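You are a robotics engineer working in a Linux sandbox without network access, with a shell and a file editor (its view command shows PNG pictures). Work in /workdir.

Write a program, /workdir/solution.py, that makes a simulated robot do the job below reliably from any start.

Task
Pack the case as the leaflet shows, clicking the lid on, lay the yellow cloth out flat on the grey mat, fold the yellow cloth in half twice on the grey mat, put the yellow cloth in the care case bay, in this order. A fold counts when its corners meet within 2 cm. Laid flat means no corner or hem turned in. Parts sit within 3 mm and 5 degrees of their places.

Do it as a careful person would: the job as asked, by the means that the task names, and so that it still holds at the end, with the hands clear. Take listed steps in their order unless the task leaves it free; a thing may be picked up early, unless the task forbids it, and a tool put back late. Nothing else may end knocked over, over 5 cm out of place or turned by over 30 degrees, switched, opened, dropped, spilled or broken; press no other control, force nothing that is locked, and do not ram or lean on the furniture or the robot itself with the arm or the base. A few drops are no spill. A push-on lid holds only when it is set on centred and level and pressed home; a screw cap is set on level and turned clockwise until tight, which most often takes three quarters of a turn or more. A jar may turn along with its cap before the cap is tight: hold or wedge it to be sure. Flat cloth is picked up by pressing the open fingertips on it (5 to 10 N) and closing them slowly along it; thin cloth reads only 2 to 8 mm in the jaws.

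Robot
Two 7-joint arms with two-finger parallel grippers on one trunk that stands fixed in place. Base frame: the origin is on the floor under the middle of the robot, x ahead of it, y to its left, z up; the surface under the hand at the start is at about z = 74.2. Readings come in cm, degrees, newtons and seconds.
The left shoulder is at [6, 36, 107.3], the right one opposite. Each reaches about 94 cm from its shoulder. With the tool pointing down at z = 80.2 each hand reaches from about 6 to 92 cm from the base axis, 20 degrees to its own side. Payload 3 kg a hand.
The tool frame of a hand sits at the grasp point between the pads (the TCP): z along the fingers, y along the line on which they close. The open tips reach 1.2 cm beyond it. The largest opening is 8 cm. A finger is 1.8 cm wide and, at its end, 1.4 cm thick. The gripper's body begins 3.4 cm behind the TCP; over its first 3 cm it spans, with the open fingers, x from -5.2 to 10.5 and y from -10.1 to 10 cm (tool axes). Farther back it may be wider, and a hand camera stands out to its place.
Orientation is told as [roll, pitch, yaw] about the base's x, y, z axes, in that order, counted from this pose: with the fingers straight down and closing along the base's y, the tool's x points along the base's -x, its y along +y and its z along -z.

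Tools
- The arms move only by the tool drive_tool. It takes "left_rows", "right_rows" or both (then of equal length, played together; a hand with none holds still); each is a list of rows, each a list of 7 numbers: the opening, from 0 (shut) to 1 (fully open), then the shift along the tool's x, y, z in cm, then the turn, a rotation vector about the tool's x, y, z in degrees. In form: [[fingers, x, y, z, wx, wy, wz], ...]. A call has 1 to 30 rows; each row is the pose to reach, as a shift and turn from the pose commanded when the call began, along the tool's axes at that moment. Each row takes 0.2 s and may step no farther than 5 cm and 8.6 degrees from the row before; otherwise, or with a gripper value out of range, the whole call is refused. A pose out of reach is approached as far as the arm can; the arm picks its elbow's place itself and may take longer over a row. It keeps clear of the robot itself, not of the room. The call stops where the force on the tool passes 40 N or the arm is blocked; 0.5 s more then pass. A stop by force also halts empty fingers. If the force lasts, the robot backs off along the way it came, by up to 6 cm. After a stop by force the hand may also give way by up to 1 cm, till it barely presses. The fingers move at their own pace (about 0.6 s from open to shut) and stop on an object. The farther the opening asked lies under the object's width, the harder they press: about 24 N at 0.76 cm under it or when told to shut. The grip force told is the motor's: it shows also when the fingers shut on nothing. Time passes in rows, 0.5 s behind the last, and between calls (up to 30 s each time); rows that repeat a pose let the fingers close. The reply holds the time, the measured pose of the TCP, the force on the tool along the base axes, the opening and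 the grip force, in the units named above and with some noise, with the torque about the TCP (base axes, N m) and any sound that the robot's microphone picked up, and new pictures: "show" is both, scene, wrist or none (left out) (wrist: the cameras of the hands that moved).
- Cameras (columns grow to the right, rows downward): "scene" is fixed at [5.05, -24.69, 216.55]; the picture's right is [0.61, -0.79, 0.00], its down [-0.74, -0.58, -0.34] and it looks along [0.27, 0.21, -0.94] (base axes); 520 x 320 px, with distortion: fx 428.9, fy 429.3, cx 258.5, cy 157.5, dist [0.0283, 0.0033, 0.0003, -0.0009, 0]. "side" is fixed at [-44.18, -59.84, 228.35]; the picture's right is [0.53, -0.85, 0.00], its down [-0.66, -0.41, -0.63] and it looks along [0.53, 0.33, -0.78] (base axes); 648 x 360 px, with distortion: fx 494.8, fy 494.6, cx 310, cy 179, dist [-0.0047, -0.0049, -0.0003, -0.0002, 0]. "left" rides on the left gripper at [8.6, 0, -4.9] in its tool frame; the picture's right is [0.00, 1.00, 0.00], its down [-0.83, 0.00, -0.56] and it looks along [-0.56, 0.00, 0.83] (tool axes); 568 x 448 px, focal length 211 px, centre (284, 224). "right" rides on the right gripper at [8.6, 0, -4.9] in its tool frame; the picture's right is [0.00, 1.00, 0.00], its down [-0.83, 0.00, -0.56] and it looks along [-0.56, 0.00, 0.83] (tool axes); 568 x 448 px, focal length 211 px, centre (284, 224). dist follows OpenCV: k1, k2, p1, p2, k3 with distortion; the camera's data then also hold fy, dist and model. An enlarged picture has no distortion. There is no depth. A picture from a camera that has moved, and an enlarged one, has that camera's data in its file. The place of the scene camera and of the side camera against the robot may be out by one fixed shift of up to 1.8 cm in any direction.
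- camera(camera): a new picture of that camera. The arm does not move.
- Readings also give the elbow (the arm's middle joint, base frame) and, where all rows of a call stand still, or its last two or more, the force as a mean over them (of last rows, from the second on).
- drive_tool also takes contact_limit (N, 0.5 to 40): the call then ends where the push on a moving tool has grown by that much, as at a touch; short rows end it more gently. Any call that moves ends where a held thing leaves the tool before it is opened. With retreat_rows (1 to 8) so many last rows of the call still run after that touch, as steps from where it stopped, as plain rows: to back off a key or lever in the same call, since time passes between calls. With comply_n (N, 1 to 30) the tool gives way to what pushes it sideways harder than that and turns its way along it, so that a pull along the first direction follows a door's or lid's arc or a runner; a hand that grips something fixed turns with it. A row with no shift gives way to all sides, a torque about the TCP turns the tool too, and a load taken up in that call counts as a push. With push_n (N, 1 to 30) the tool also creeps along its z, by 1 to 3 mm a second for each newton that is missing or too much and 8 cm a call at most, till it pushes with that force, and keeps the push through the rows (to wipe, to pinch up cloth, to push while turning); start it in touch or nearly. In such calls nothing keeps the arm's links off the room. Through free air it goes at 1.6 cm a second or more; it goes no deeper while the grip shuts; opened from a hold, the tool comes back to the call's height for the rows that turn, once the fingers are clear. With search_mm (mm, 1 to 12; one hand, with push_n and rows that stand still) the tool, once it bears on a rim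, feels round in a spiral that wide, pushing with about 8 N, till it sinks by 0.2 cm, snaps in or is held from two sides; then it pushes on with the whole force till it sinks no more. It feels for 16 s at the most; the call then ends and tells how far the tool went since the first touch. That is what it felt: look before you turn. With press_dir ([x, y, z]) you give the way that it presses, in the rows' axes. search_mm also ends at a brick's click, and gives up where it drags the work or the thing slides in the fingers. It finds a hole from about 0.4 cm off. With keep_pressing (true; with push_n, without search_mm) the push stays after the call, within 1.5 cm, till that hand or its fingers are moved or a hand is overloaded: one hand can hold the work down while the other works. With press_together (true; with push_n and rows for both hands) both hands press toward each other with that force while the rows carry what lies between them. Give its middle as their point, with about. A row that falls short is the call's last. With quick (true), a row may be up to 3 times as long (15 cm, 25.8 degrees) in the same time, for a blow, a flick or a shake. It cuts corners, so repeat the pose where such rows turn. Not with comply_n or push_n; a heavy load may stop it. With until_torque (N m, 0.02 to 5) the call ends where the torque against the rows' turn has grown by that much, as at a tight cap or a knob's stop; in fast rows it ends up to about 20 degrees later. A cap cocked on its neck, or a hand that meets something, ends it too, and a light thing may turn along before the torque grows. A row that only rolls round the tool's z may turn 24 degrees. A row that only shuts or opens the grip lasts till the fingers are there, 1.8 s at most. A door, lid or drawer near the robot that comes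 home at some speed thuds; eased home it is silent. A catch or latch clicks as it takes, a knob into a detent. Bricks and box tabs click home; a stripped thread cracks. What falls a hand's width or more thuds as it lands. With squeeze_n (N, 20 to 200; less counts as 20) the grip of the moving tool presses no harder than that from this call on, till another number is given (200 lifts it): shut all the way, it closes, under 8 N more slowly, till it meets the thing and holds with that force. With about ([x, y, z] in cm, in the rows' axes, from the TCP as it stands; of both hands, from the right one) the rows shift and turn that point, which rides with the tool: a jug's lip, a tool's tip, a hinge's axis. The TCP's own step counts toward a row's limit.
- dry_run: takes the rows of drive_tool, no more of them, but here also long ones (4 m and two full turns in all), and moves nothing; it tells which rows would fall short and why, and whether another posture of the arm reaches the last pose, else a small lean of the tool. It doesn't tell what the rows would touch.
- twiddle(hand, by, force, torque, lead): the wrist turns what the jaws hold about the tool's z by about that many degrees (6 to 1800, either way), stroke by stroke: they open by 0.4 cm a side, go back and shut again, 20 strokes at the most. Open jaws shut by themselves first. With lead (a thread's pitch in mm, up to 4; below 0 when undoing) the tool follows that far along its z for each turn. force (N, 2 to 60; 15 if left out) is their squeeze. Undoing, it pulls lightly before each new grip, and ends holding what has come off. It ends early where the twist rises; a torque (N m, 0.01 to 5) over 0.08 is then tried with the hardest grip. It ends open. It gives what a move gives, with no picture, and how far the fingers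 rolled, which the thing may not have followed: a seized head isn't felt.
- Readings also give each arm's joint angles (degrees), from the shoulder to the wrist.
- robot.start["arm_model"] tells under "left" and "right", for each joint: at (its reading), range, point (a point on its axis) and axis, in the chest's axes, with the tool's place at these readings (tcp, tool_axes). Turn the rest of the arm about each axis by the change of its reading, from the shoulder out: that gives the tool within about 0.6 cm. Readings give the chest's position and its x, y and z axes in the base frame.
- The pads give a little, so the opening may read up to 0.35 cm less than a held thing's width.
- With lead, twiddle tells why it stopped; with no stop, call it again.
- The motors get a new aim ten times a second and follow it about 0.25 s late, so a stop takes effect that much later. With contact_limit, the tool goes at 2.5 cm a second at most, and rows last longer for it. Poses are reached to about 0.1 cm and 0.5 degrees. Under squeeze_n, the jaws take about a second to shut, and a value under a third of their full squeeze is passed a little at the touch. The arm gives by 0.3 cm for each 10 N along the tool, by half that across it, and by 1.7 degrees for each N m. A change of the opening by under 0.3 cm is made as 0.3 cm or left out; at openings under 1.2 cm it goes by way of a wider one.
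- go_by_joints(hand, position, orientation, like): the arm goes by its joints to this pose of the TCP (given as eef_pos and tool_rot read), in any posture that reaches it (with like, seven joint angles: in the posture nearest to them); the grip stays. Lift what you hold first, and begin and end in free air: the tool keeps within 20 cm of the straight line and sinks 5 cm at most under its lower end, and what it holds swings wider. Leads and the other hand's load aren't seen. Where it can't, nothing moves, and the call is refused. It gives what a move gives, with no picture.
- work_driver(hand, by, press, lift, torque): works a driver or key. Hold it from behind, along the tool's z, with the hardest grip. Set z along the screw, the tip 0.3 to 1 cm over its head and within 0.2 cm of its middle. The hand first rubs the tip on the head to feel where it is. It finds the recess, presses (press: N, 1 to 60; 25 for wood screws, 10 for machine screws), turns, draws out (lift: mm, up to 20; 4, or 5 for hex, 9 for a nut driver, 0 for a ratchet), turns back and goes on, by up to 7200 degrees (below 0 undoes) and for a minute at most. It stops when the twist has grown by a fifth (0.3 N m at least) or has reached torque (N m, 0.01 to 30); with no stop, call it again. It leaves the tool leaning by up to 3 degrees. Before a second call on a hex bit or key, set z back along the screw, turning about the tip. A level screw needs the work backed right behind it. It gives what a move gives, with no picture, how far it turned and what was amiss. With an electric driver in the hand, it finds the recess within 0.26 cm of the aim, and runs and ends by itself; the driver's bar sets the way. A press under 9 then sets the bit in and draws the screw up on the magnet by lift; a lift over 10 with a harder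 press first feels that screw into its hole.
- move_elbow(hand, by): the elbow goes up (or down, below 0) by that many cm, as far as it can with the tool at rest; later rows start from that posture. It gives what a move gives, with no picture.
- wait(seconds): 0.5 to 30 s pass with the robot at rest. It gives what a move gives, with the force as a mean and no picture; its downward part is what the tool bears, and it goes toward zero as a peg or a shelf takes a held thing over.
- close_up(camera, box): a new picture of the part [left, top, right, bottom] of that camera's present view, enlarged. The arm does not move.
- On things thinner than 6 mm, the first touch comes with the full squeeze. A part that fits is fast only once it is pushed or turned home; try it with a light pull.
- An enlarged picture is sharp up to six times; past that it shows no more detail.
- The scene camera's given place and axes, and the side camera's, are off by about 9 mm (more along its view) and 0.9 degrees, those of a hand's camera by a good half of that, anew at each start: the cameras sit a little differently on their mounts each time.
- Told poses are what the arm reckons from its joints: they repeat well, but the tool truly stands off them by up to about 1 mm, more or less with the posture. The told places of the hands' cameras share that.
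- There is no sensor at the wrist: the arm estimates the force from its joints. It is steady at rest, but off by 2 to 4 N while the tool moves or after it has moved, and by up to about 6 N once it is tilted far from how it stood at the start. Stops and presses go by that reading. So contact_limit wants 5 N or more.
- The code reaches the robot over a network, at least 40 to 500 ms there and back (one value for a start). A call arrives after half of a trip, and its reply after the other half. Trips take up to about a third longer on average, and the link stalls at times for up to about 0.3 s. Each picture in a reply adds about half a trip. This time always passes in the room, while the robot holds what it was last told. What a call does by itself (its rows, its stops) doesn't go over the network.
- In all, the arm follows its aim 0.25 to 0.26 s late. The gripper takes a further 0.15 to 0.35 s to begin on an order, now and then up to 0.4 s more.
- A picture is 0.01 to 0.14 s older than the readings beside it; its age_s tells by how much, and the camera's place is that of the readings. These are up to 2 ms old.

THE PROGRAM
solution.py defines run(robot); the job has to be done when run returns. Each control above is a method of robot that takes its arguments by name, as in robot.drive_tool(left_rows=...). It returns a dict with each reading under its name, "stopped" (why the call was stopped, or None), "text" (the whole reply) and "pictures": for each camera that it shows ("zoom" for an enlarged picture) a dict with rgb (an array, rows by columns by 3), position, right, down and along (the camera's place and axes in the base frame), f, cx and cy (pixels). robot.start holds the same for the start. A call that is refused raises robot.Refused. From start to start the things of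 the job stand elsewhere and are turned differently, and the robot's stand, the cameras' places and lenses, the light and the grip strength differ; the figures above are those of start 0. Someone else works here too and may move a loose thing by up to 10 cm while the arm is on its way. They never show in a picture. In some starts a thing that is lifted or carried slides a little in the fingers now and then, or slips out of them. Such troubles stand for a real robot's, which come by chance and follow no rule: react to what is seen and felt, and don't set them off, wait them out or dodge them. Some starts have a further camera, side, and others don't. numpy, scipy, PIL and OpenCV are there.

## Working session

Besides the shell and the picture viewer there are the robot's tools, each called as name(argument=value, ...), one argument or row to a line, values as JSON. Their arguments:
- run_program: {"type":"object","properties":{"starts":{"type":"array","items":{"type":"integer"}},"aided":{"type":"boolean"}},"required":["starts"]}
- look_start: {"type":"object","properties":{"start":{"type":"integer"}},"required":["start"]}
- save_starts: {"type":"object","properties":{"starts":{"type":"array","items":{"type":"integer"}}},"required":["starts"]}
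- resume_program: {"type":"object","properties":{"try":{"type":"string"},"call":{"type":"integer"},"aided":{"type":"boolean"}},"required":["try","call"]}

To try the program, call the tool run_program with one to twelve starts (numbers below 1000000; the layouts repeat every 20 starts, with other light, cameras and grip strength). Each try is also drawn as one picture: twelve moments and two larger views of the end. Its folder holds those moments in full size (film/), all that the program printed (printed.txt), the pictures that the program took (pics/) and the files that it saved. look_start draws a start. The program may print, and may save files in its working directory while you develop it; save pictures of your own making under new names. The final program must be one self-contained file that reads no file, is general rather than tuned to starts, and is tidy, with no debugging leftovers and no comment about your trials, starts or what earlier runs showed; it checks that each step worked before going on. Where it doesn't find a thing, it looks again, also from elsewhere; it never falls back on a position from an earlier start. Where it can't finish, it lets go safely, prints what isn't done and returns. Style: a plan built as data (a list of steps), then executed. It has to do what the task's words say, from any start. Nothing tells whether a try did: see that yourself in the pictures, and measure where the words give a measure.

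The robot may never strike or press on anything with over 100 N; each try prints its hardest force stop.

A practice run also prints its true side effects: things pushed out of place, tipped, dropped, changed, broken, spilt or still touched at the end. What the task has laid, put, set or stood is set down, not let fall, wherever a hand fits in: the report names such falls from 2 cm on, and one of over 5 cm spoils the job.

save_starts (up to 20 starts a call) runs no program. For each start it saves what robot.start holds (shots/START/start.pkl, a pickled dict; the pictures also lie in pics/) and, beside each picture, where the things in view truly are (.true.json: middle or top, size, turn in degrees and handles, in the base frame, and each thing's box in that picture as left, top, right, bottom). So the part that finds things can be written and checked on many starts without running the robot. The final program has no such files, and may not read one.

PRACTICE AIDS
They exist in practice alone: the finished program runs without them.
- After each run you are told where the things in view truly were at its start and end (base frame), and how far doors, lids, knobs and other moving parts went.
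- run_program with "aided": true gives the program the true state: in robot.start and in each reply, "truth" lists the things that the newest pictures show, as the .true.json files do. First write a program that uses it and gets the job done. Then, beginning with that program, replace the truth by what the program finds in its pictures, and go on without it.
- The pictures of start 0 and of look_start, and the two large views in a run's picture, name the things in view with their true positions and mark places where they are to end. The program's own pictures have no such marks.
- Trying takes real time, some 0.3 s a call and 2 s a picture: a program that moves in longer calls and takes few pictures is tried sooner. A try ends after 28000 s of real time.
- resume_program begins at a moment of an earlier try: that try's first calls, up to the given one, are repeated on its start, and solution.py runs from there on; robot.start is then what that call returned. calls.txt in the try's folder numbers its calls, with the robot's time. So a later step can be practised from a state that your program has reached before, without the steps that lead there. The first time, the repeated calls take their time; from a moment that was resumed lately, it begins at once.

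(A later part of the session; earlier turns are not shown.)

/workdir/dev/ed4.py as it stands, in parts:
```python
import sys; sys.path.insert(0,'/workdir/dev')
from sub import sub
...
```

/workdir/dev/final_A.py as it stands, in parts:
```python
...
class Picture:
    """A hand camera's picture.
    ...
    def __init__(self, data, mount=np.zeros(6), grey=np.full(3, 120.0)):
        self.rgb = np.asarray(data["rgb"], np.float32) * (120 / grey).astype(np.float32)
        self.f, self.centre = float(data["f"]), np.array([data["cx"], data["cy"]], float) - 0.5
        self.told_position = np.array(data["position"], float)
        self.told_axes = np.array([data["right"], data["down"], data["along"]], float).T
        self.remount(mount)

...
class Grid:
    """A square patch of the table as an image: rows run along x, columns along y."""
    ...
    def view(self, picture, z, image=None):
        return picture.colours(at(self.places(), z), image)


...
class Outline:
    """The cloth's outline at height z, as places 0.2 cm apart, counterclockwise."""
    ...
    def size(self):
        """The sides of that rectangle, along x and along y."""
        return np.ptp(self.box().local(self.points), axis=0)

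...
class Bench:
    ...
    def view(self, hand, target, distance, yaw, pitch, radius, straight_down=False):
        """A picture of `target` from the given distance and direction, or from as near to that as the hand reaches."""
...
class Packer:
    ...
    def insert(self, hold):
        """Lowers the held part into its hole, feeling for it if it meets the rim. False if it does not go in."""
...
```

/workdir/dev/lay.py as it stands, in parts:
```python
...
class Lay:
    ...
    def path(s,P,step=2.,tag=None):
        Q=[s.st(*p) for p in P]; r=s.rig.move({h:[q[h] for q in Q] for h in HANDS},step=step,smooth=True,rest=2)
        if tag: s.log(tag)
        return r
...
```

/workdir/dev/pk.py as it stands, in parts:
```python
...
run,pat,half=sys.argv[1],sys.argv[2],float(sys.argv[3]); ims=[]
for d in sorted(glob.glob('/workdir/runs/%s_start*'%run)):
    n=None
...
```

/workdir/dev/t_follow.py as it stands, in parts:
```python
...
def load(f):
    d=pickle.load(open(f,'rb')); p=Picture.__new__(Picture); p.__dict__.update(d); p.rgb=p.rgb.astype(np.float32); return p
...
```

run_program(
  starts=[218,215,219,210,208,203,205,206,211,212,217,201],
  aided=false,
)

```text
start 218: the program ran to its end; ended at 1007 s after 488 calls; force stops 0; side effects: none; picture: runs/112_start218/film.png
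truly, at the start (base frame, cm): polish bottle middle [55.7, 20.2, 78.4], turned 29.0 degrees; wax tin middle [51.8, 30.8, 75.8], turned 109.0 degrees; rouge stick middle [69.6, 19.0, 77.0], turned 81.0 degrees; wax brush middle [61.9, 39.5, 77.8], turned -44.0 degrees; red lid middle [47.8, 21.3, 74.6], turned -117.0 degrees; yellow cloth middle [72.7, 28.9, 76.0], its own corners [[70.0, 39.6, 74.1], [68.3, 30.0, 74.1], [84.3, 23.8, 74.1], [66.4, 21.3, 74.1]], 28% lying open; grey mat top [66.0, -3.5, 74.2], turned -90.0 degrees; care case bay top [59.1, -36.0, 74.6], turned -90.0 degrees; pine care case middle [63.0, -36.0, 75.7], turned -90.0 degrees; leaflet middle [100.5, -25.2, 87.3], turned -91.0 degrees
truly, at the end (base frame, cm): polish bottle middle [73.1, -27.5, 78.9], turned 27.0 degrees; wax tin middle [73.1, -34.0, 76.4], turned 110.0 degrees; rouge stick middle [73.0, -40.1, 77.6], turned 30.0 degrees; wax brush middle [73.0, -45.0, 78.4], turned -44.0 degrees; red lid middle [73.1, -34.0, 77.9], turned -117.0 degrees; yellow cloth middle [59.3, -36.4, 74.9], its own corners [[66.7, -29.7, 74.9], [66.0, -29.5, 75.1], [66.3, -30.0, 74.7], [66.1, -29.5, 75.0]], 26% lying open; grey mat top [66.0, -3.5, 74.2], turned -90.0 degrees; care case bay top [59.1, -36.0, 74.6], turned -90.0 degrees; pine care case middle [63.1, -36.0, 75.7], turned -90.0 degrees
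Done: find the mat and calibrate the cameras.
Done: find the case.
Done: find the parts.
Done: pack the wax tin.
Done: pack the red lid.
Done: pack the polish bottle.
Done: pack the rouge stick.
Done: pack the wax brush.
Done: lay the cloth out flat on the mat.
Done: fold the cloth in half.
Done: fold the cloth in half again.
Done: put the cloth in the bay.
The job is done.

start 215: the program ran to its end; ended at 1399 s after 619 calls; force stops 0; side effects: none; picture: runs/112_start215/film.png
truly, at the start (base frame, cm): polish bottle middle [44.4, 42.4, 78.4], turned 105.0 degrees; wax tin middle [43.0, 29.1, 75.8], turned 178.0 degrees; rouge stick middle [41.1, 18.2, 77.0], turned 36.0 degrees; wax brush middle [50.3, 13.7, 77.8], turned 9.0 degrees; red lid middle [61.5, 39.4, 74.6], turned 178.0 degrees; yellow cloth middle [67.2, 23.5, 75.8], its own corners [[61.8, 32.6, 74.1], [62.6, 23.9, 74.3], [77.3, 18.8, 74.1], [76.2, 19.6, 74.5]], 22% lying open; grey mat top [56.0, -8.5, 74.2], turned -90.0 degrees; care case bay top [49.1, -41.0, 74.6], turned -90.0 degrees; leaflet middle [85.1, -33.6, 87.3], turned -101.0 degrees; pine care case middle [53.0, -41.0, 75.7], turned -90.0 degrees
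truly, at the end (base frame, cm): polish bottle middle [62.9, -32.4, 78.9], turned 104.0 degrees; wax tin middle [63.0, -39.0, 76.4], turned 141.0 degrees; rouge stick middle [62.9, -45.1, 77.6], turned 64.0 degrees; wax brush middle [62.9, -50.0, 78.4], turned 15.0 degrees; red lid middle [63.0, -39.0, 77.9], turned -167.0 degrees; yellow cloth middle [49.1, -41.4, 74.9], its own corners [[55.8, -34.3, 75.0], [55.4, -34.4, 74.7], [55.5, -34.2, 74.8], [56.2, -34.2, 74.9]], 27% lying open; grey mat top [56.0, -8.5, 74.2], turned -90.0 degrees; care case bay top [49.0, -41.0, 74.6], turned -90.0 degrees; pine care case middle [53.0, -41.0, 75.7], turned -90.0 degrees
Done: find the mat and calibrate the cameras.
Done: find the case.
Done: find the parts.
Done: pack the wax tin.
Done: pack the red lid.
Done: pack the polish bottle.
Done: pack the rouge stick.
Done: pack the wax brush.
Done: lay the cloth out flat on the mat.
Done: fold the cloth in half.
Done: fold the cloth in half again.
Done: put the cloth in the bay.
The job is done.

start 219: the program ran to its end; ended at 1424 s after 664 calls; force stops 0; side effects: none; picture: runs/112_start219/film.png
truly, at the start (base frame, cm): polish bottle middle [46.7, 18.2, 78.4], turned 173.0 degrees; wax tin middle [38.9, 19.9, 75.8], turned 81.0 degrees; rouge stick middle [52.2, 15.1, 77.0], turned 54.0 degrees; wax brush middle [59.6, 14.4, 77.8], turned -5.0 degrees; red lid middle [45.8, 41.2, 74.6], turned -98.0 degrees; yellow cloth middle [62.0, 30.1, 76.3], its own corners [[58.6, 40.9, 74.1], [57.6, 32.2, 75.6], [70.5, 25.3, 74.1], [60.8, 24.8, 77.7]], 19% lying open; grey mat top [56.0, -8.5, 74.2], turned -90.0 degrees; care case bay top [49.1, -41.0, 74.6], turned -90.0 degrees; pine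 care case middle [53.0, -41.0, 75.7], turned -90.0 degrees; leaflet middle [86.6, -29.5, 87.3], turned -100.0 degrees
truly, at the end (base frame, cm): polish bottle middle [63.0, -32.5, 78.9], turned 173.0 degrees; wax tin middle [63.1, -39.1, 76.4], turned 91.0 degrees; rouge stick middle [63.0, -45.1, 77.6], turned 55.0 degrees; wax brush middle [63.0, -50.1, 78.4], turned -5.0 degrees; red lid middle [63.1, -39.1, 77.9], turned -99.0 degrees; yellow cloth middle [49.2, -41.8, 74.9], its own corners [[56.0, -34.7, 75.6], [55.5, -34.8, 75.5], [56.0, -34.6, 74.8], [55.6, -34.7, 74.7]], 27% lying open; grey mat top [56.0, -8.5, 74.2], turned -90.0 degrees; care case bay top [49.1, -41.0, 74.6], turned -90.0 degrees; pine care case middle [53.0, -41.0, 75.7], turned -90.0 degrees
Done: find the mat and calibrate the cameras.
Done: find the case.
Done: find the parts.
Done: pack the wax tin.
Done: pack the red lid.
Done: pack the polish bottle.
Done: pack the rouge stick.
Done: pack the wax brush.
Done: lay the cloth out flat on the mat.
Done: fold the cloth in half.
Done: fold the cloth in half again.
Could not put the cloth in the bay: the corners of the cloth do not meet.
Done: lay the cloth out flat on the mat.
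Done: fold the cloth in half.
Done: fold the cloth in half again.
Done: put the cloth in the bay.
The job is done.

start 210: the program ran to its end; ended at 942 s after 389 calls; force stops 0; side effects: none; picture: runs/112_start210/film.png
truly, at the start (base frame, cm): polish bottle middle [42.9, 28.6, 78.4], turned -11.0 degrees; wax tin middle [41.8, 43.4, 75.8], turned 168.0 degrees; rouge stick middle [54.2, 26.8, 77.0], turned -6.0 degrees; wax brush middle [48.2, 45.7, 77.8], turned -148.0 degrees; red lid middle [52.9, 37.9, 74.6], turned 151.0 degrees; yellow cloth middle [62.8, 39.5, 76.1], its own corners [[58.3, 49.4, 74.1], [58.8, 41.6, 74.7], [74.4, 35.2, 74.1], [56.8, 31.4, 74.1]], 26% lying open; grey mat top [56.0, 1.5, 74.2], turned -90.0 degrees; care case bay top [49.1, -31.0, 74.6], turned -90.0 degrees; pine care case middle [53.0, -31.0, 75.7], turned -90.0 degrees
truly, at the end (base frame, cm): polish bottle middle [63.0, -22.4, 78.9], turned -10.0 degrees; wax tin middle [63.1, -29.0, 76.4], turned 168.0 degrees; rouge stick middle [63.0, -35.1, 77.6], turned -26.0 degrees; wax brush middle [63.0, -40.0, 78.4], turned -126.0 degrees; red lid middle [63.1, -29.0, 77.9], turned -128.0 degrees; yellow cloth middle [49.2, -31.6, 74.9], its own corners [[55.7, -24.3, 74.9], [55.1, -24.5, 74.7], [55.5, -24.2, 74.8], [55.5, -24.3, 74.9]], 26% lying open; grey mat top [56.0, 1.5, 74.2], turned -90.0 degrees; care case bay top [49.1, -31.0, 74.6], turned -90.0 degrees; pine care case middle [53.0, -31.0, 75.7], turned -90.0 degrees
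Done: find the mat and calibrate the cameras.
Done: find the case.
Done: find the parts.
Done: pack the wax tin.
Done: pack the red lid.
Done: pack the polish bottle.
Done: pack the rouge stick.
Done: pack the wax brush.
Done: lay the cloth out flat on the mat.
Done: fold the cloth in half.
Done: fold the cloth in half again.
Done: put the cloth in the bay.
The job is done.

start 208: the program ran to its end; ended at 1107 s after 522 calls; force stops 2, the hardest at 40 N; side effects: none; picture: runs/112_start208/film.png
truly, at the start (base frame, cm): polish bottle middle [39.2, 32.9, 78.4], turned -4.0 degrees; wax tin middle [33.6, 7.4, 75.8], turned 56.0 degrees; rouge stick middle [29.1, 17.1, 77.0], turned -134.0 degrees; wax brush middle [47.7, 32.6, 77.8], turned -133.0 degrees; red lid middle [42.6, 18.6, 74.6], turned -93.0 degrees; yellow cloth middle [57.7, 19.0, 76.3], its own corners [[51.4, 28.2, 74.1], [56.8, 20.8, 74.3], [68.1, 16.8, 74.1], [57.9, 16.8, 81.8]], 21% lying open; grey mat top [46.0, -13.5, 74.2], turned -90.0 degrees; care case bay top [39.1, -46.0, 74.6], turned -90.0 degrees; leaflet middle [77.4, -39.4, 87.3], turned -101.0 degrees; pine care case middle [43.0, -46.0, 75.7], turned -90.0 degrees
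truly, at the end (base frame, cm): polish bottle middle [53.0, -37.4, 78.9], turned -4.0 degrees; wax tin middle [53.0, -44.0, 76.4], turned 56.0 degrees; rouge stick middle [53.0, -50.1, 77.6], turned -134.0 degrees; wax brush middle [53.0, -55.0, 78.4], turned -133.0 degrees; red lid middle [53.0, -44.0, 77.9], turned -93.0 degrees; yellow cloth middle [39.4, -46.7, 74.9], its own corners [[46.4, -40.1, 74.7], [46.0, -39.9, 74.8], [46.3, -40.3, 74.7], [46.1, -39.7, 74.7]], 27% lying open; grey mat top [46.0, -13.5, 74.2], turned -90.0 degrees; care case bay top [39.1, -46.0, 74.6], turned -90.0 degrees; pine care case middle [43.0, -46.0, 75.7], turned -90.0 degrees
Done: find the mat and calibrate the cameras.
Done: find the case.
Done: find the parts.
Done: pack the wax tin.
Done: pack the red lid.
Done: pack the polish bottle.
Done: pack the rouge stick.
Done: pack the wax brush.
Done: lay the cloth out flat on the mat.
Done: fold the cloth in half.
Done: fold the cloth in half again.
Done: put the cloth in the bay.
The job is done.

start 203: the program ran to its end; ended at 726 s after 351 calls; force stops 0; side effects: none; picture: runs/112_start203/film.png
truly, at the start (base frame, cm): polish bottle middle [63.3, 25.2, 78.4], turned -7.0 degrees; wax tin middle [40.9, 22.5, 75.8], turned 0.0 degrees; rouge stick middle [45.1, 37.7, 77.0], turned 1.0 degrees; wax brush middle [51.7, 29.8, 77.8], turned -151.0 degrees; red lid middle [43.5, 30.4, 74.6], turned 31.0 degrees; yellow cloth middle [73.1, 35.9, 75.9], its own corners [[72.0, 48.5, 74.5], [69.4, 39.0, 75.8], [81.6, 27.6, 74.1], [68.7, 32.2, 74.1]], 22% lying open; grey mat top [61.0, 1.5, 74.2], turned -90.0 degrees; care case bay top [54.1, -31.0, 74.6], turned -90.0 degrees; pine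 care case middle [58.0, -31.0, 75.7], turned -90.0 degrees; leaflet middle [90.8, -20.4, 87.3], turned -90.0 degrees
truly, at the end (base frame, cm): polish bottle middle [68.0, -22.5, 78.9], turned -9.0 degrees; wax tin middle [68.0, -29.0, 76.4], turned 0.0 degrees; rouge stick middle [68.0, -35.2, 77.6], turned 2.0 degrees; wax brush middle [67.9, -40.0, 78.4], turned -150.0 degrees; red lid middle [68.0, -29.0, 77.9], turned 32.0 degrees; yellow cloth middle [54.2, -31.8, 74.9], its own corners [[61.3, -24.7, 75.0], [60.6, -24.8, 75.3], [60.9, -25.1, 74.7], [60.9, -24.6, 74.9]], 27% lying open; grey mat top [61.0, 1.5, 74.2], turned -90.0 degrees; care case bay top [54.0, -31.0, 74.6], turned -90.0 degrees; pine care case middle [58.0, -31.0, 75.7], turned -90.0 degrees
Done: find the mat and calibrate the cameras.
Done: find the case.
Done: find the parts.
Done: pack the wax tin.
Done: pack the red lid.
Done: pack the polish bottle.
Done: pack the rouge stick.
Done: pack the wax brush.
Done: lay the cloth out flat on the mat.
Done: fold the cloth in half.
Done: fold the cloth in half again.
Done: put the cloth in the bay.
The job is done.

start 205: the program ran to its end; ended at 849 s after 410 calls; force stops 0; side effects: none; picture: runs/112_start205/film.png
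truly, at the start (base frame, cm): polish bottle middle [57.5, 39.1, 78.4], turned 156.0 degrees; wax tin middle [51.6, 24.8, 75.8], turned -152.0 degrees; rouge stick middle [54.3, 34.0, 77.0], turned 98.0 degrees; wax brush middle [60.4, 20.5, 77.8], turned -131.0 degrees; red lid middle [42.4, 21.0, 74.6], turned -146.0 degrees; yellow cloth middle [67.4, 28.1, 75.9], its own corners [[64.9, 39.4, 74.1], [64.1, 29.2, 74.1], [77.6, 22.0, 74.1], [59.1, 21.8, 74.8]], 28% lying open; grey mat top [61.0, -3.5, 74.2], turned -90.0 degrees; care case bay top [54.1, -36.0, 74.6], turned -90.0 degrees; leaflet middle [93.5, -22.9, 87.3], turned -91.0 degrees; pine care case middle [58.0, -36.0, 75.7], turned -90.0 degrees
truly, at the end (base frame, cm): polish bottle middle [67.9, -27.4, 78.9], turned 137.0 degrees; wax tin middle [68.1, -34.0, 76.4], turned -151.0 degrees; rouge stick middle [67.9, -40.1, 77.6], turned 98.0 degrees; wax brush middle [67.9, -45.0, 78.4], turned -140.0 degrees; red lid middle [68.1, -34.0, 77.9], turned -146.0 degrees; yellow cloth middle [53.9, -36.5, 74.9], its own corners [[60.3, -29.3, 74.8], [60.8, -29.2, 74.8], [60.5, -29.4, 75.0], [60.1, -29.3, 74.7]], 26% lying open; grey mat top [61.0, -3.5, 74.2], turned -90.0 degrees; care case bay top [54.0, -36.0, 74.6], turned -90.0 degrees; pine care case middle [58.0, -36.0, 75.7], turned -90.0 degrees
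Done: find the mat and calibrate the cameras.
Done: find the case.
Done: find the parts.
Done: pack the wax tin.
Done: pack the red lid.
Done: pack the polish bottle.
Done: pack the rouge stick.
Done: pack the wax brush.
Done: lay the cloth out flat on the mat.
Done: fold the cloth in half.
Done: fold the cloth in half again.
Done: put the cloth in the bay.
The job is done.

start 206: the program ran to its end; ended at 1920 s after 863 calls; force stops 2, the hardest at 41 N; side effects: none; picture: runs/112_start206/film.png
truly, at the start (base frame, cm): polish bottle middle [42.7, 40.0, 78.4], turned 128.0 degrees; wax tin middle [53.2, 22.8, 75.8], turned -165.0 degrees; rouge stick middle [52.3, 30.7, 77.0], turned 33.0 degrees; wax brush middle [45.3, 49.5, 77.8], turned 98.0 degrees; red lid middle [44.8, 32.0, 74.6], turned 33.0 degrees; yellow cloth middle [62.5, 35.7, 76.0], its own corners [[59.2, 47.8, 74.4], [59.8, 36.8, 74.3], [73.1, 30.6, 74.1], [53.3, 32.4, 74.1]], 29% lying open; grey mat top [56.0, 1.5, 74.2], turned -90.0 degrees; care case bay top [49.1, -31.0, 74.6], turned -90.0 degrees
truly, at the end (base frame, cm): polish bottle middle [63.1, -22.5, 78.9], turned 124.0 degrees; wax tin middle [63.1, -29.0, 76.4], turned 146.0 degrees; rouge stick middle [63.0, -35.1, 77.6], turned 34.0 degrees; wax brush middle [63.0, -40.0, 78.4], turned 105.0 degrees; red lid middle [63.1, -29.0, 77.9], turned 42.0 degrees; yellow cloth middle [48.6, -31.6, 75.0], its own corners [[56.4, -25.1, 75.1], [55.2, -25.0, 74.9], [55.5, -25.4, 74.7], [55.6, -25.3, 75.5]], 26% lying open; grey mat top [56.0, 1.5, 74.2], turned -90.0 degrees; care case bay top [49.1, -31.0, 74.6], turned -90.0 degrees; pine care case middle [53.0, -31.0, 75.7], turned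 -90.0 degrees
Done: find the mat and calibrate the cameras.
Done: find the case.
Done: find the parts.
Done: pack the wax tin.
Done: pack the red lid.
Done: pack the polish bottle.
Done: pack the rouge stick.
Done: pack the wax brush.
Done: lay the cloth out flat on the mat.
Done: fold the cloth in half.
Done: fold the cloth in half again.
Done: put the cloth in the bay.
The job is done.

start 211: the program ran to its end; ended at 1000 s after 488 calls; force stops 4, the hardest at 40 N; side effects: none; picture: runs/112_start211/film.png
truly, at the start (base frame, cm): polish bottle middle [40.5, 31.8, 78.4], turned -170.0 degrees; wax tin middle [42.5, 18.3, 75.8], turned 30.0 degrees; rouge stick middle [33.3, 2.8, 77.0], turned -67.0 degrees; wax brush middle [33.2, 15.2, 77.8], turned 154.0 degrees; red lid middle [31.4, 9.0, 74.6], turned -81.0 degrees; yellow cloth middle [51.9, 19.4, 76.1], its own corners [[48.3, 30.5, 74.1], [48.0, 20.5, 75.5], [61.7, 16.5, 74.1], [43.1, 12.5, 74.1]], 27% lying open; grey mat top [46.0, -18.5, 74.2], turned -90.0 degrees; care case bay top [39.1, -51.0, 74.6], turned -90.0 degrees; pine care case middle [43.0, -51.0, 75.7], turned -90.0 degrees; leaflet middle [80.3, -42.3, 87.3], turned -94.0 degrees
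truly, at the end (base frame, cm): polish bottle middle [53.1, -42.8, 78.9], turned -170.0 degrees; wax tin middle [53.0, -49.4, 76.4], turned -140.0 degrees; rouge stick middle [52.8, -55.5, 77.6], turned 31.0 degrees; wax brush middle [52.7, -60.4, 78.4], turned 153.0 degrees; red lid middle [53.0, -49.4, 77.9], turned -81.0 degrees; yellow cloth middle [39.2, -51.6, 74.9], its own corners [[46.4, -44.8, 74.8], [45.7, -44.9, 74.9], [46.1, -45.2, 74.7], [46.1, -44.7, 74.8]], 27% lying open; grey mat top [46.0, -18.5, 74.2], turned -90.0 degrees; care case bay top [39.0, -51.1, 74.6], turned -91.0 degrees; pine care case middle [43.0, -51.2, 75.7], turned -91.0 degrees
Done: find the mat and calibrate the cameras.
Done: find the case.
Done: find the parts.
Done: pack the wax tin.
Done: pack the red lid.
Done: pack the polish bottle.
Done: pack the rouge stick.
Done: pack the wax brush.
Done: lay the cloth out flat on the mat.
Done: fold the cloth in half.
Done: fold the cloth in half again.
Done: put the cloth in the bay.
The job is done.

start 212: the program ran to its end; ended at 1480 s after 638 calls; force stops 3, the hardest at 40 N; side effects: none; picture: runs/112_start212/film.png
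truly, at the start (base frame, cm): polish bottle middle [46.3, 13.5, 78.4], turned 70.0 degrees; wax tin middle [36.3, 14.9, 75.8], turned -177.0 degrees; rouge stick middle [50.1, 7.6, 77.0], turned 98.0 degrees; wax brush middle [54.9, 11.0, 77.8], turned 166.0 degrees; red lid middle [35.4, 4.6, 74.6], turned 115.0 degrees; yellow cloth middle [68.0, 17.2, 75.8], its own corners [[64.8, 30.5, 74.8], [64.4, 19.0, 75.4], [78.5, 9.2, 74.1], [60.7, 16.8, 74.1]], 30% lying open; grey mat top [56.0, -18.5, 74.2], turned -90.0 degrees; care case bay top [49.1, -51.0, 74.6], turned -90.0 degrees; pine care case middle [53.0, -51.0, 75.7], turned -90.0 degrees; leaflet middle [88.0, -52.9, 87.3], turned -85.0 degrees
truly, at the end (base frame, cm): polish bottle middle [63.0, -42.5, 78.9], turned 80.0 degrees; wax tin middle [63.1, -49.0, 76.4], turned -177.0 degrees; rouge stick middle [63.0, -55.2, 77.6], turned 98.0 degrees; wax brush middle [63.0, -60.0, 78.4], turned 167.0 degrees; red lid middle [63.1, -49.0, 77.9], turned 86.0 degrees; yellow cloth middle [49.6, -51.4, 74.9], its own corners [[56.5, -45.2, 74.7], [56.6, -45.2, 75.7], [56.8, -44.6, 75.3], [56.0, -44.6, 75.1]], 26% lying open; grey mat top [56.0, -18.5, 74.2], turned -90.0 degrees; care case bay top [49.1, -51.0, 74.6], turned -90.0 degrees; pine care case middle [53.0, -51.0, 75.7], turned -90.0 degrees
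Done: find the mat and calibrate the cameras.
Done: find the case.
Done: find the parts.
Done: pack the wax tin.
Done: pack the red lid.
Done: pack the polish bottle.
Done: pack the rouge stick.
Done: pack the wax brush.
Done: lay the cloth out flat on the mat.
Done: fold the cloth in half.
Done: fold the cloth in half again.
Done: put the cloth in the bay.
The job is done.

start 217: the program ran to its end; ended at 1150 s after 504 calls; force stops 0; side effects: none; picture: runs/112_start217/film.png
truly, at the start (base frame, cm): polish bottle middle [51.5, 10.8, 78.4], turned -168.0 degrees; wax tin middle [41.4, 16.5, 75.8], turned 177.0 degrees; rouge stick middle [42.0, 5.9, 77.0], turned -105.0 degrees; wax brush middle [46.0, 28.5, 77.8], turned 4.0 degrees; red lid middle [51.6, 1.7, 74.8], turned 53.0 degrees; yellow cloth middle [67.3, 19.4, 75.7], its own corners [[66.4, 30.3, 74.1], [64.6, 21.2, 74.1], [78.0, 12.3, 74.1], [56.1, 14.7, 74.1]], 33% lying open; grey mat top [61.0, -18.5, 74.2], turned -90.0 degrees; care case bay top [54.1, -51.0, 74.6], turned -90.0 degrees; pine care case middle [58.0, -51.0, 75.7], turned -90.0 degrees
truly, at the end (base frame, cm): polish bottle middle [67.9, -42.2, 78.9], turned 165.0 degrees; wax tin middle [68.0, -48.9, 76.4], turned -162.0 degrees; rouge stick middle [68.0, -54.9, 77.6], turned -57.0 degrees; wax brush middle [68.1, -59.8, 78.4], turned 11.0 degrees; red lid middle [68.0, -48.9, 77.9], turned -13.0 degrees; yellow cloth middle [53.4, -51.4, 75.0], its own corners [[61.1, -44.8, 74.7], [60.3, -44.6, 75.1], [59.7, -44.6, 74.7], [59.4, -44.6, 74.7]], 26% lying open; grey mat top [61.0, -18.5, 74.2], turned -90.0 degrees; care case bay top [54.0, -50.9, 74.6], turned -90.0 degrees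; pine care case middle [58.0, -50.9, 75.7], turned -90.0 degrees
Done: find the mat and calibrate the cameras.
Done: find the case.
Done: find the parts.
Done: pack the wax tin.
Done: pack the red lid.
Done: pack the polish bottle.
Done: pack the rouge stick.
Done: pack the wax brush.
Done: lay the cloth out flat on the mat.
Done: fold the cloth in half.
Done: fold the cloth in half again.
Done: put the cloth in the bay.
The job is done.

start 201: the program ran to its end; ended at 833 s after 377 calls; force stops 0; side effects: none; picture: runs/112_start201/film.png
truly, at the start (base frame, cm): polish bottle middle [37.3, 26.9, 78.4], turned 141.0 degrees; wax tin middle [50.1, 24.1, 75.8], turned -174.0 degrees; rouge stick middle [46.9, 15.7, 77.0], turned 0.0 degrees; wax brush middle [57.0, 41.8, 77.8], turned -4.0 degrees; red lid middle [40.0, 19.2, 74.6], turned 136.0 degrees; yellow cloth middle [67.3, 26.6, 75.8], its own corners [[66.8, 38.0, 74.1], [64.7, 29.4, 74.6], [75.9, 17.9, 74.1], [64.2, 23.6, 74.1]], 26% lying open; grey mat top [56.0, -8.5, 74.2], turned -90.0 degrees; care case bay top [49.1, -41.0, 74.6], turned -90.0 degrees; leaflet middle [84.9, -26.7, 87.3], turned -100.0 degrees; pine care case middle [53.0, -41.0, 75.7], turned -90.0 degrees
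truly, at the end (base frame, cm): polish bottle middle [63.0, -32.4, 78.9], turned 141.0 degrees; wax tin middle [63.1, -39.0, 76.4], turned 57.0 degrees; rouge stick middle [63.0, -45.0, 77.6], turned 1.0 degrees; wax brush middle [63.1, -50.0, 78.4], turned -5.0 degrees; red lid middle [63.1, -39.0, 77.9], turned 156.0 degrees; yellow cloth middle [48.7, -41.4, 75.0], its own corners [[56.4, -34.9, 74.7], [54.7, -36.3, 74.9], [55.5, -35.0, 74.7], [55.0, -35.0, 74.7]], 26% lying open; grey mat top [56.0, -8.5, 74.2], turned -90.0 degrees; care case bay top [49.1, -41.0, 74.6], turned -90.0 degrees; pine care case middle [53.1, -41.0, 75.7], turned -90.0 degrees
Done: find the mat and calibrate the cameras.
Done: find the case.
Done: find the parts.
Done: pack the wax tin.
Done: pack the red lid.
Done: pack the polish bottle.
Done: pack the rouge stick.
Done: pack the wax brush.
Done: lay the cloth out flat on the mat.
Done: fold the cloth in half.
Done: fold the cloth in half again.
Done: put the cloth in the bay.
The job is done.
```

```bash
cd /workdir && ls runs/112_start201 && ls runs/112_start201/pics | wc -l && ls runs/112_start201/pics | tail -12 && tail -5 runs/112_start201/calls.txt | cut -c1-300 && python3 - <<'EOF'
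import numpy as np, itertools
E={218:[[66.7,-29.7,74.9],[66.0,-29.5,75.1],[66.3,-30.0,74.7],[66.1,-29.5,75.0]],
215:[[55.8,-34.3,75.0],[55.4,-34.4,74.7],[55.5,-34.2,74.8],[56.2,-34.2,74.9]],
219:[[56.0,-34.7,75.6],[55.5,-34.8,75.5],[56.0,-34.6,74.8],[55.6,-34.7,74.7]],
210:[[55.7,-24.3,74.9],[55.1,-24.5,74.7],[55.5,-24.2,74.8],[55.5,-24.3,74.9]],
208:[[46.4,-40.1,74.7],[46.0,-39.9,74.8],[46.3,-40.3,74.7],[46.1,-39.7,74.7]],
203:[[61.3,-24.7,75.0],[60.6,-24.8,75.3],[60.9,-25.1,74.7],[60.9,-24.6,74.9]],
205:[[60.3,-29.3,74.8],[60.8,-29.2,74.8],[60.5,-29.4,75.0],[60.1,-29.3,74.7]],
206:[[56.4,-25.1,75.1],[55.2,-25.0,74.9],[55.5,-25.4,74.7],[55.6,-25.3,75.5]],
211:[[46.4,-44.8,74.8],[45.7,-44.9,74.9],[46.1,-45.2,74.7],[46.1,-44.7,74.8]],
212:[[56.5,-45.2,74.7],[56.6,-45.2,75.7],[56.8,-44.6,75.3],[56.0,-44.6,75.1]],
217:[[61.1,-44.8,74.7],[60.3,-44.6,75.1],[59.7,-44.6,74.7],[59.4,-44.6,74.7]],
201:[[56.4,-34.9,74.7],[54.7,-36.3,74.9],[55.5,-35.0,74.7],[55.0,-35.0,74.7]]}
for k,c in E.items():
    c=np.array(c); print(k,round(max(np.linalg.norm(a-b) for a,b in itertools.combinations(c,2)),2))
EOF
```

```text
calls.txt
film
film.png
pics
printed.txt
solution.py
116
378_zoom.json
378_zoom.png
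382_zoom.json
382_zoom.png
403_zoom.json
403_zoom.png
405_zoom.json
405_zoom.png
407_zoom.json
407_zoom.png
426_zoom.json
426_zoom.png
373 826.9 s drive_tool
374 828.5 s drive_tool
375 830.8 s drive_tool
376 831.0 s close_up
377 833.4 s drive_tool
218 0.75
215 0.85
219 0.98
210 0.66
208 0.63
203 0.77
205 0.71
206 1.22
211 0.71
212 1.04
217 1.71
201 2.21
```

View /workdir/runs/112_start201/film.png

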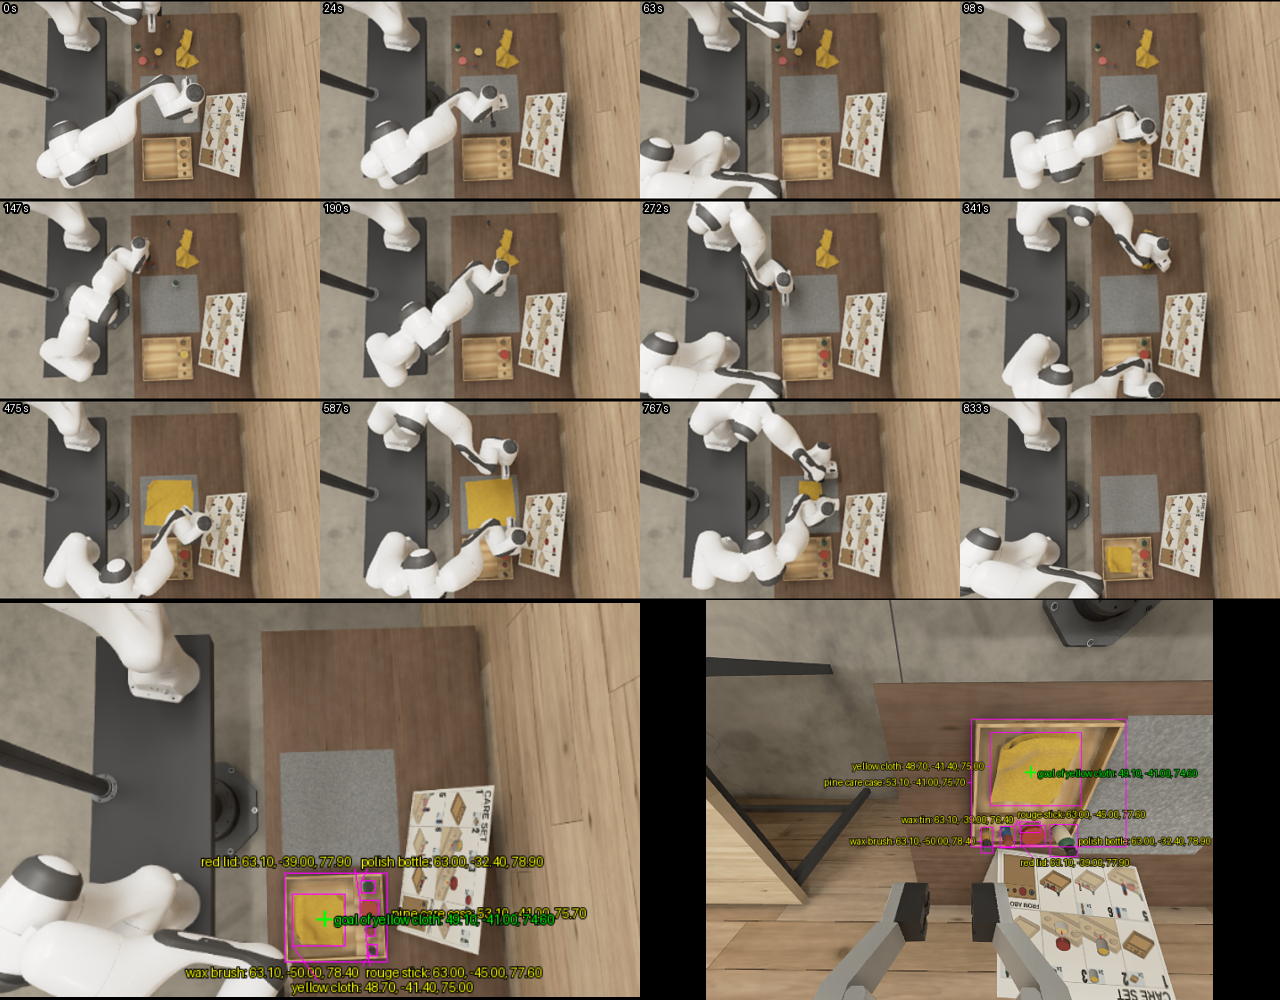

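```bash
cd /workdir && cat runs/112_start201/pics/426_zoom.json | head -c 600; cat > dev/stages.py <<'EOF'
import sys,glob,json,cv2,numpy as np
sys.path.insert(0,'/workdir/dev'); exec(open('/workdir/dev/final_A.py').read())
run=sys.argv[1]; rows=[]
for d in sorted(glob.glob('/workdir/runs/%s_start*'%run)):
    S=[]
    for f in sorted(glob.glob(d+'/pics/*_zoom.png')+glob.glob(d+'/pics/*_right.png'),key=lambda f:int(f.split('/')[-1].split('_')[0])):
        try: j=json.load(open(f[:-3]+'json'))
        except Exception: continue
        if j['position'][2]<114: continue
        j['rgb']=cv2.imread(f)[:,:,::-1]; p=Picture(j)
        g=p.rgb.reshape(-1,3)
        try: o=Outline(p,p.position[:2],74.4,30)
        except Trouble: continue
        S.append((int(f.split('/')[-1].split('_')[0]),p,o))
    flat=[i for i,s in enumerate(S) if s[2].area>800]
    if not flat: print(d,'no flat'); continue
    i=flat[-1]; pick=[S[i],S[min(i+1,len(S)-1)],S[min(i+2,len(S)-1)],S[-1]]; row=[]
    for k,(n,p,o) in enumerate(pick):
        half=[19,18,10.5,10.5][k]; g=Grid(o.centre,half,300/2/half)
        im=np.ascontiguousarray(np.clip(np.nan_to_num(g.view(p,74.4)),0,255).astype(np.uint8)[::-1,::-1])
        cv2.putText(im,'%s #%d %.1fx%.1f'%(d[-3:],n,*o.size()),(3,14),0,.45,(0,255,255),1); row.append(cv2.resize(im,(300,300)))
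    rows.append(np.hstack(row))
for k in range(0,len(rows),4): cv2.imwrite('/workdir/v/st%s_%d.png'%(run,k//4),np.vstack(rows[k:k+4])[:,:,::-1])
EOF
python3 dev/stages.py 112
```

```text
{"position": [49.18, -39.57, 117.04], "right": [-0.0002, 1.0, 0.0028], "down": [0.9614, -0.0006, 0.2752], "along": [0.2752, 0.0027, -0.9614], "f": 694.2, "cx": 287.3, "cy": 421.6, "age_s": 0.045}
```

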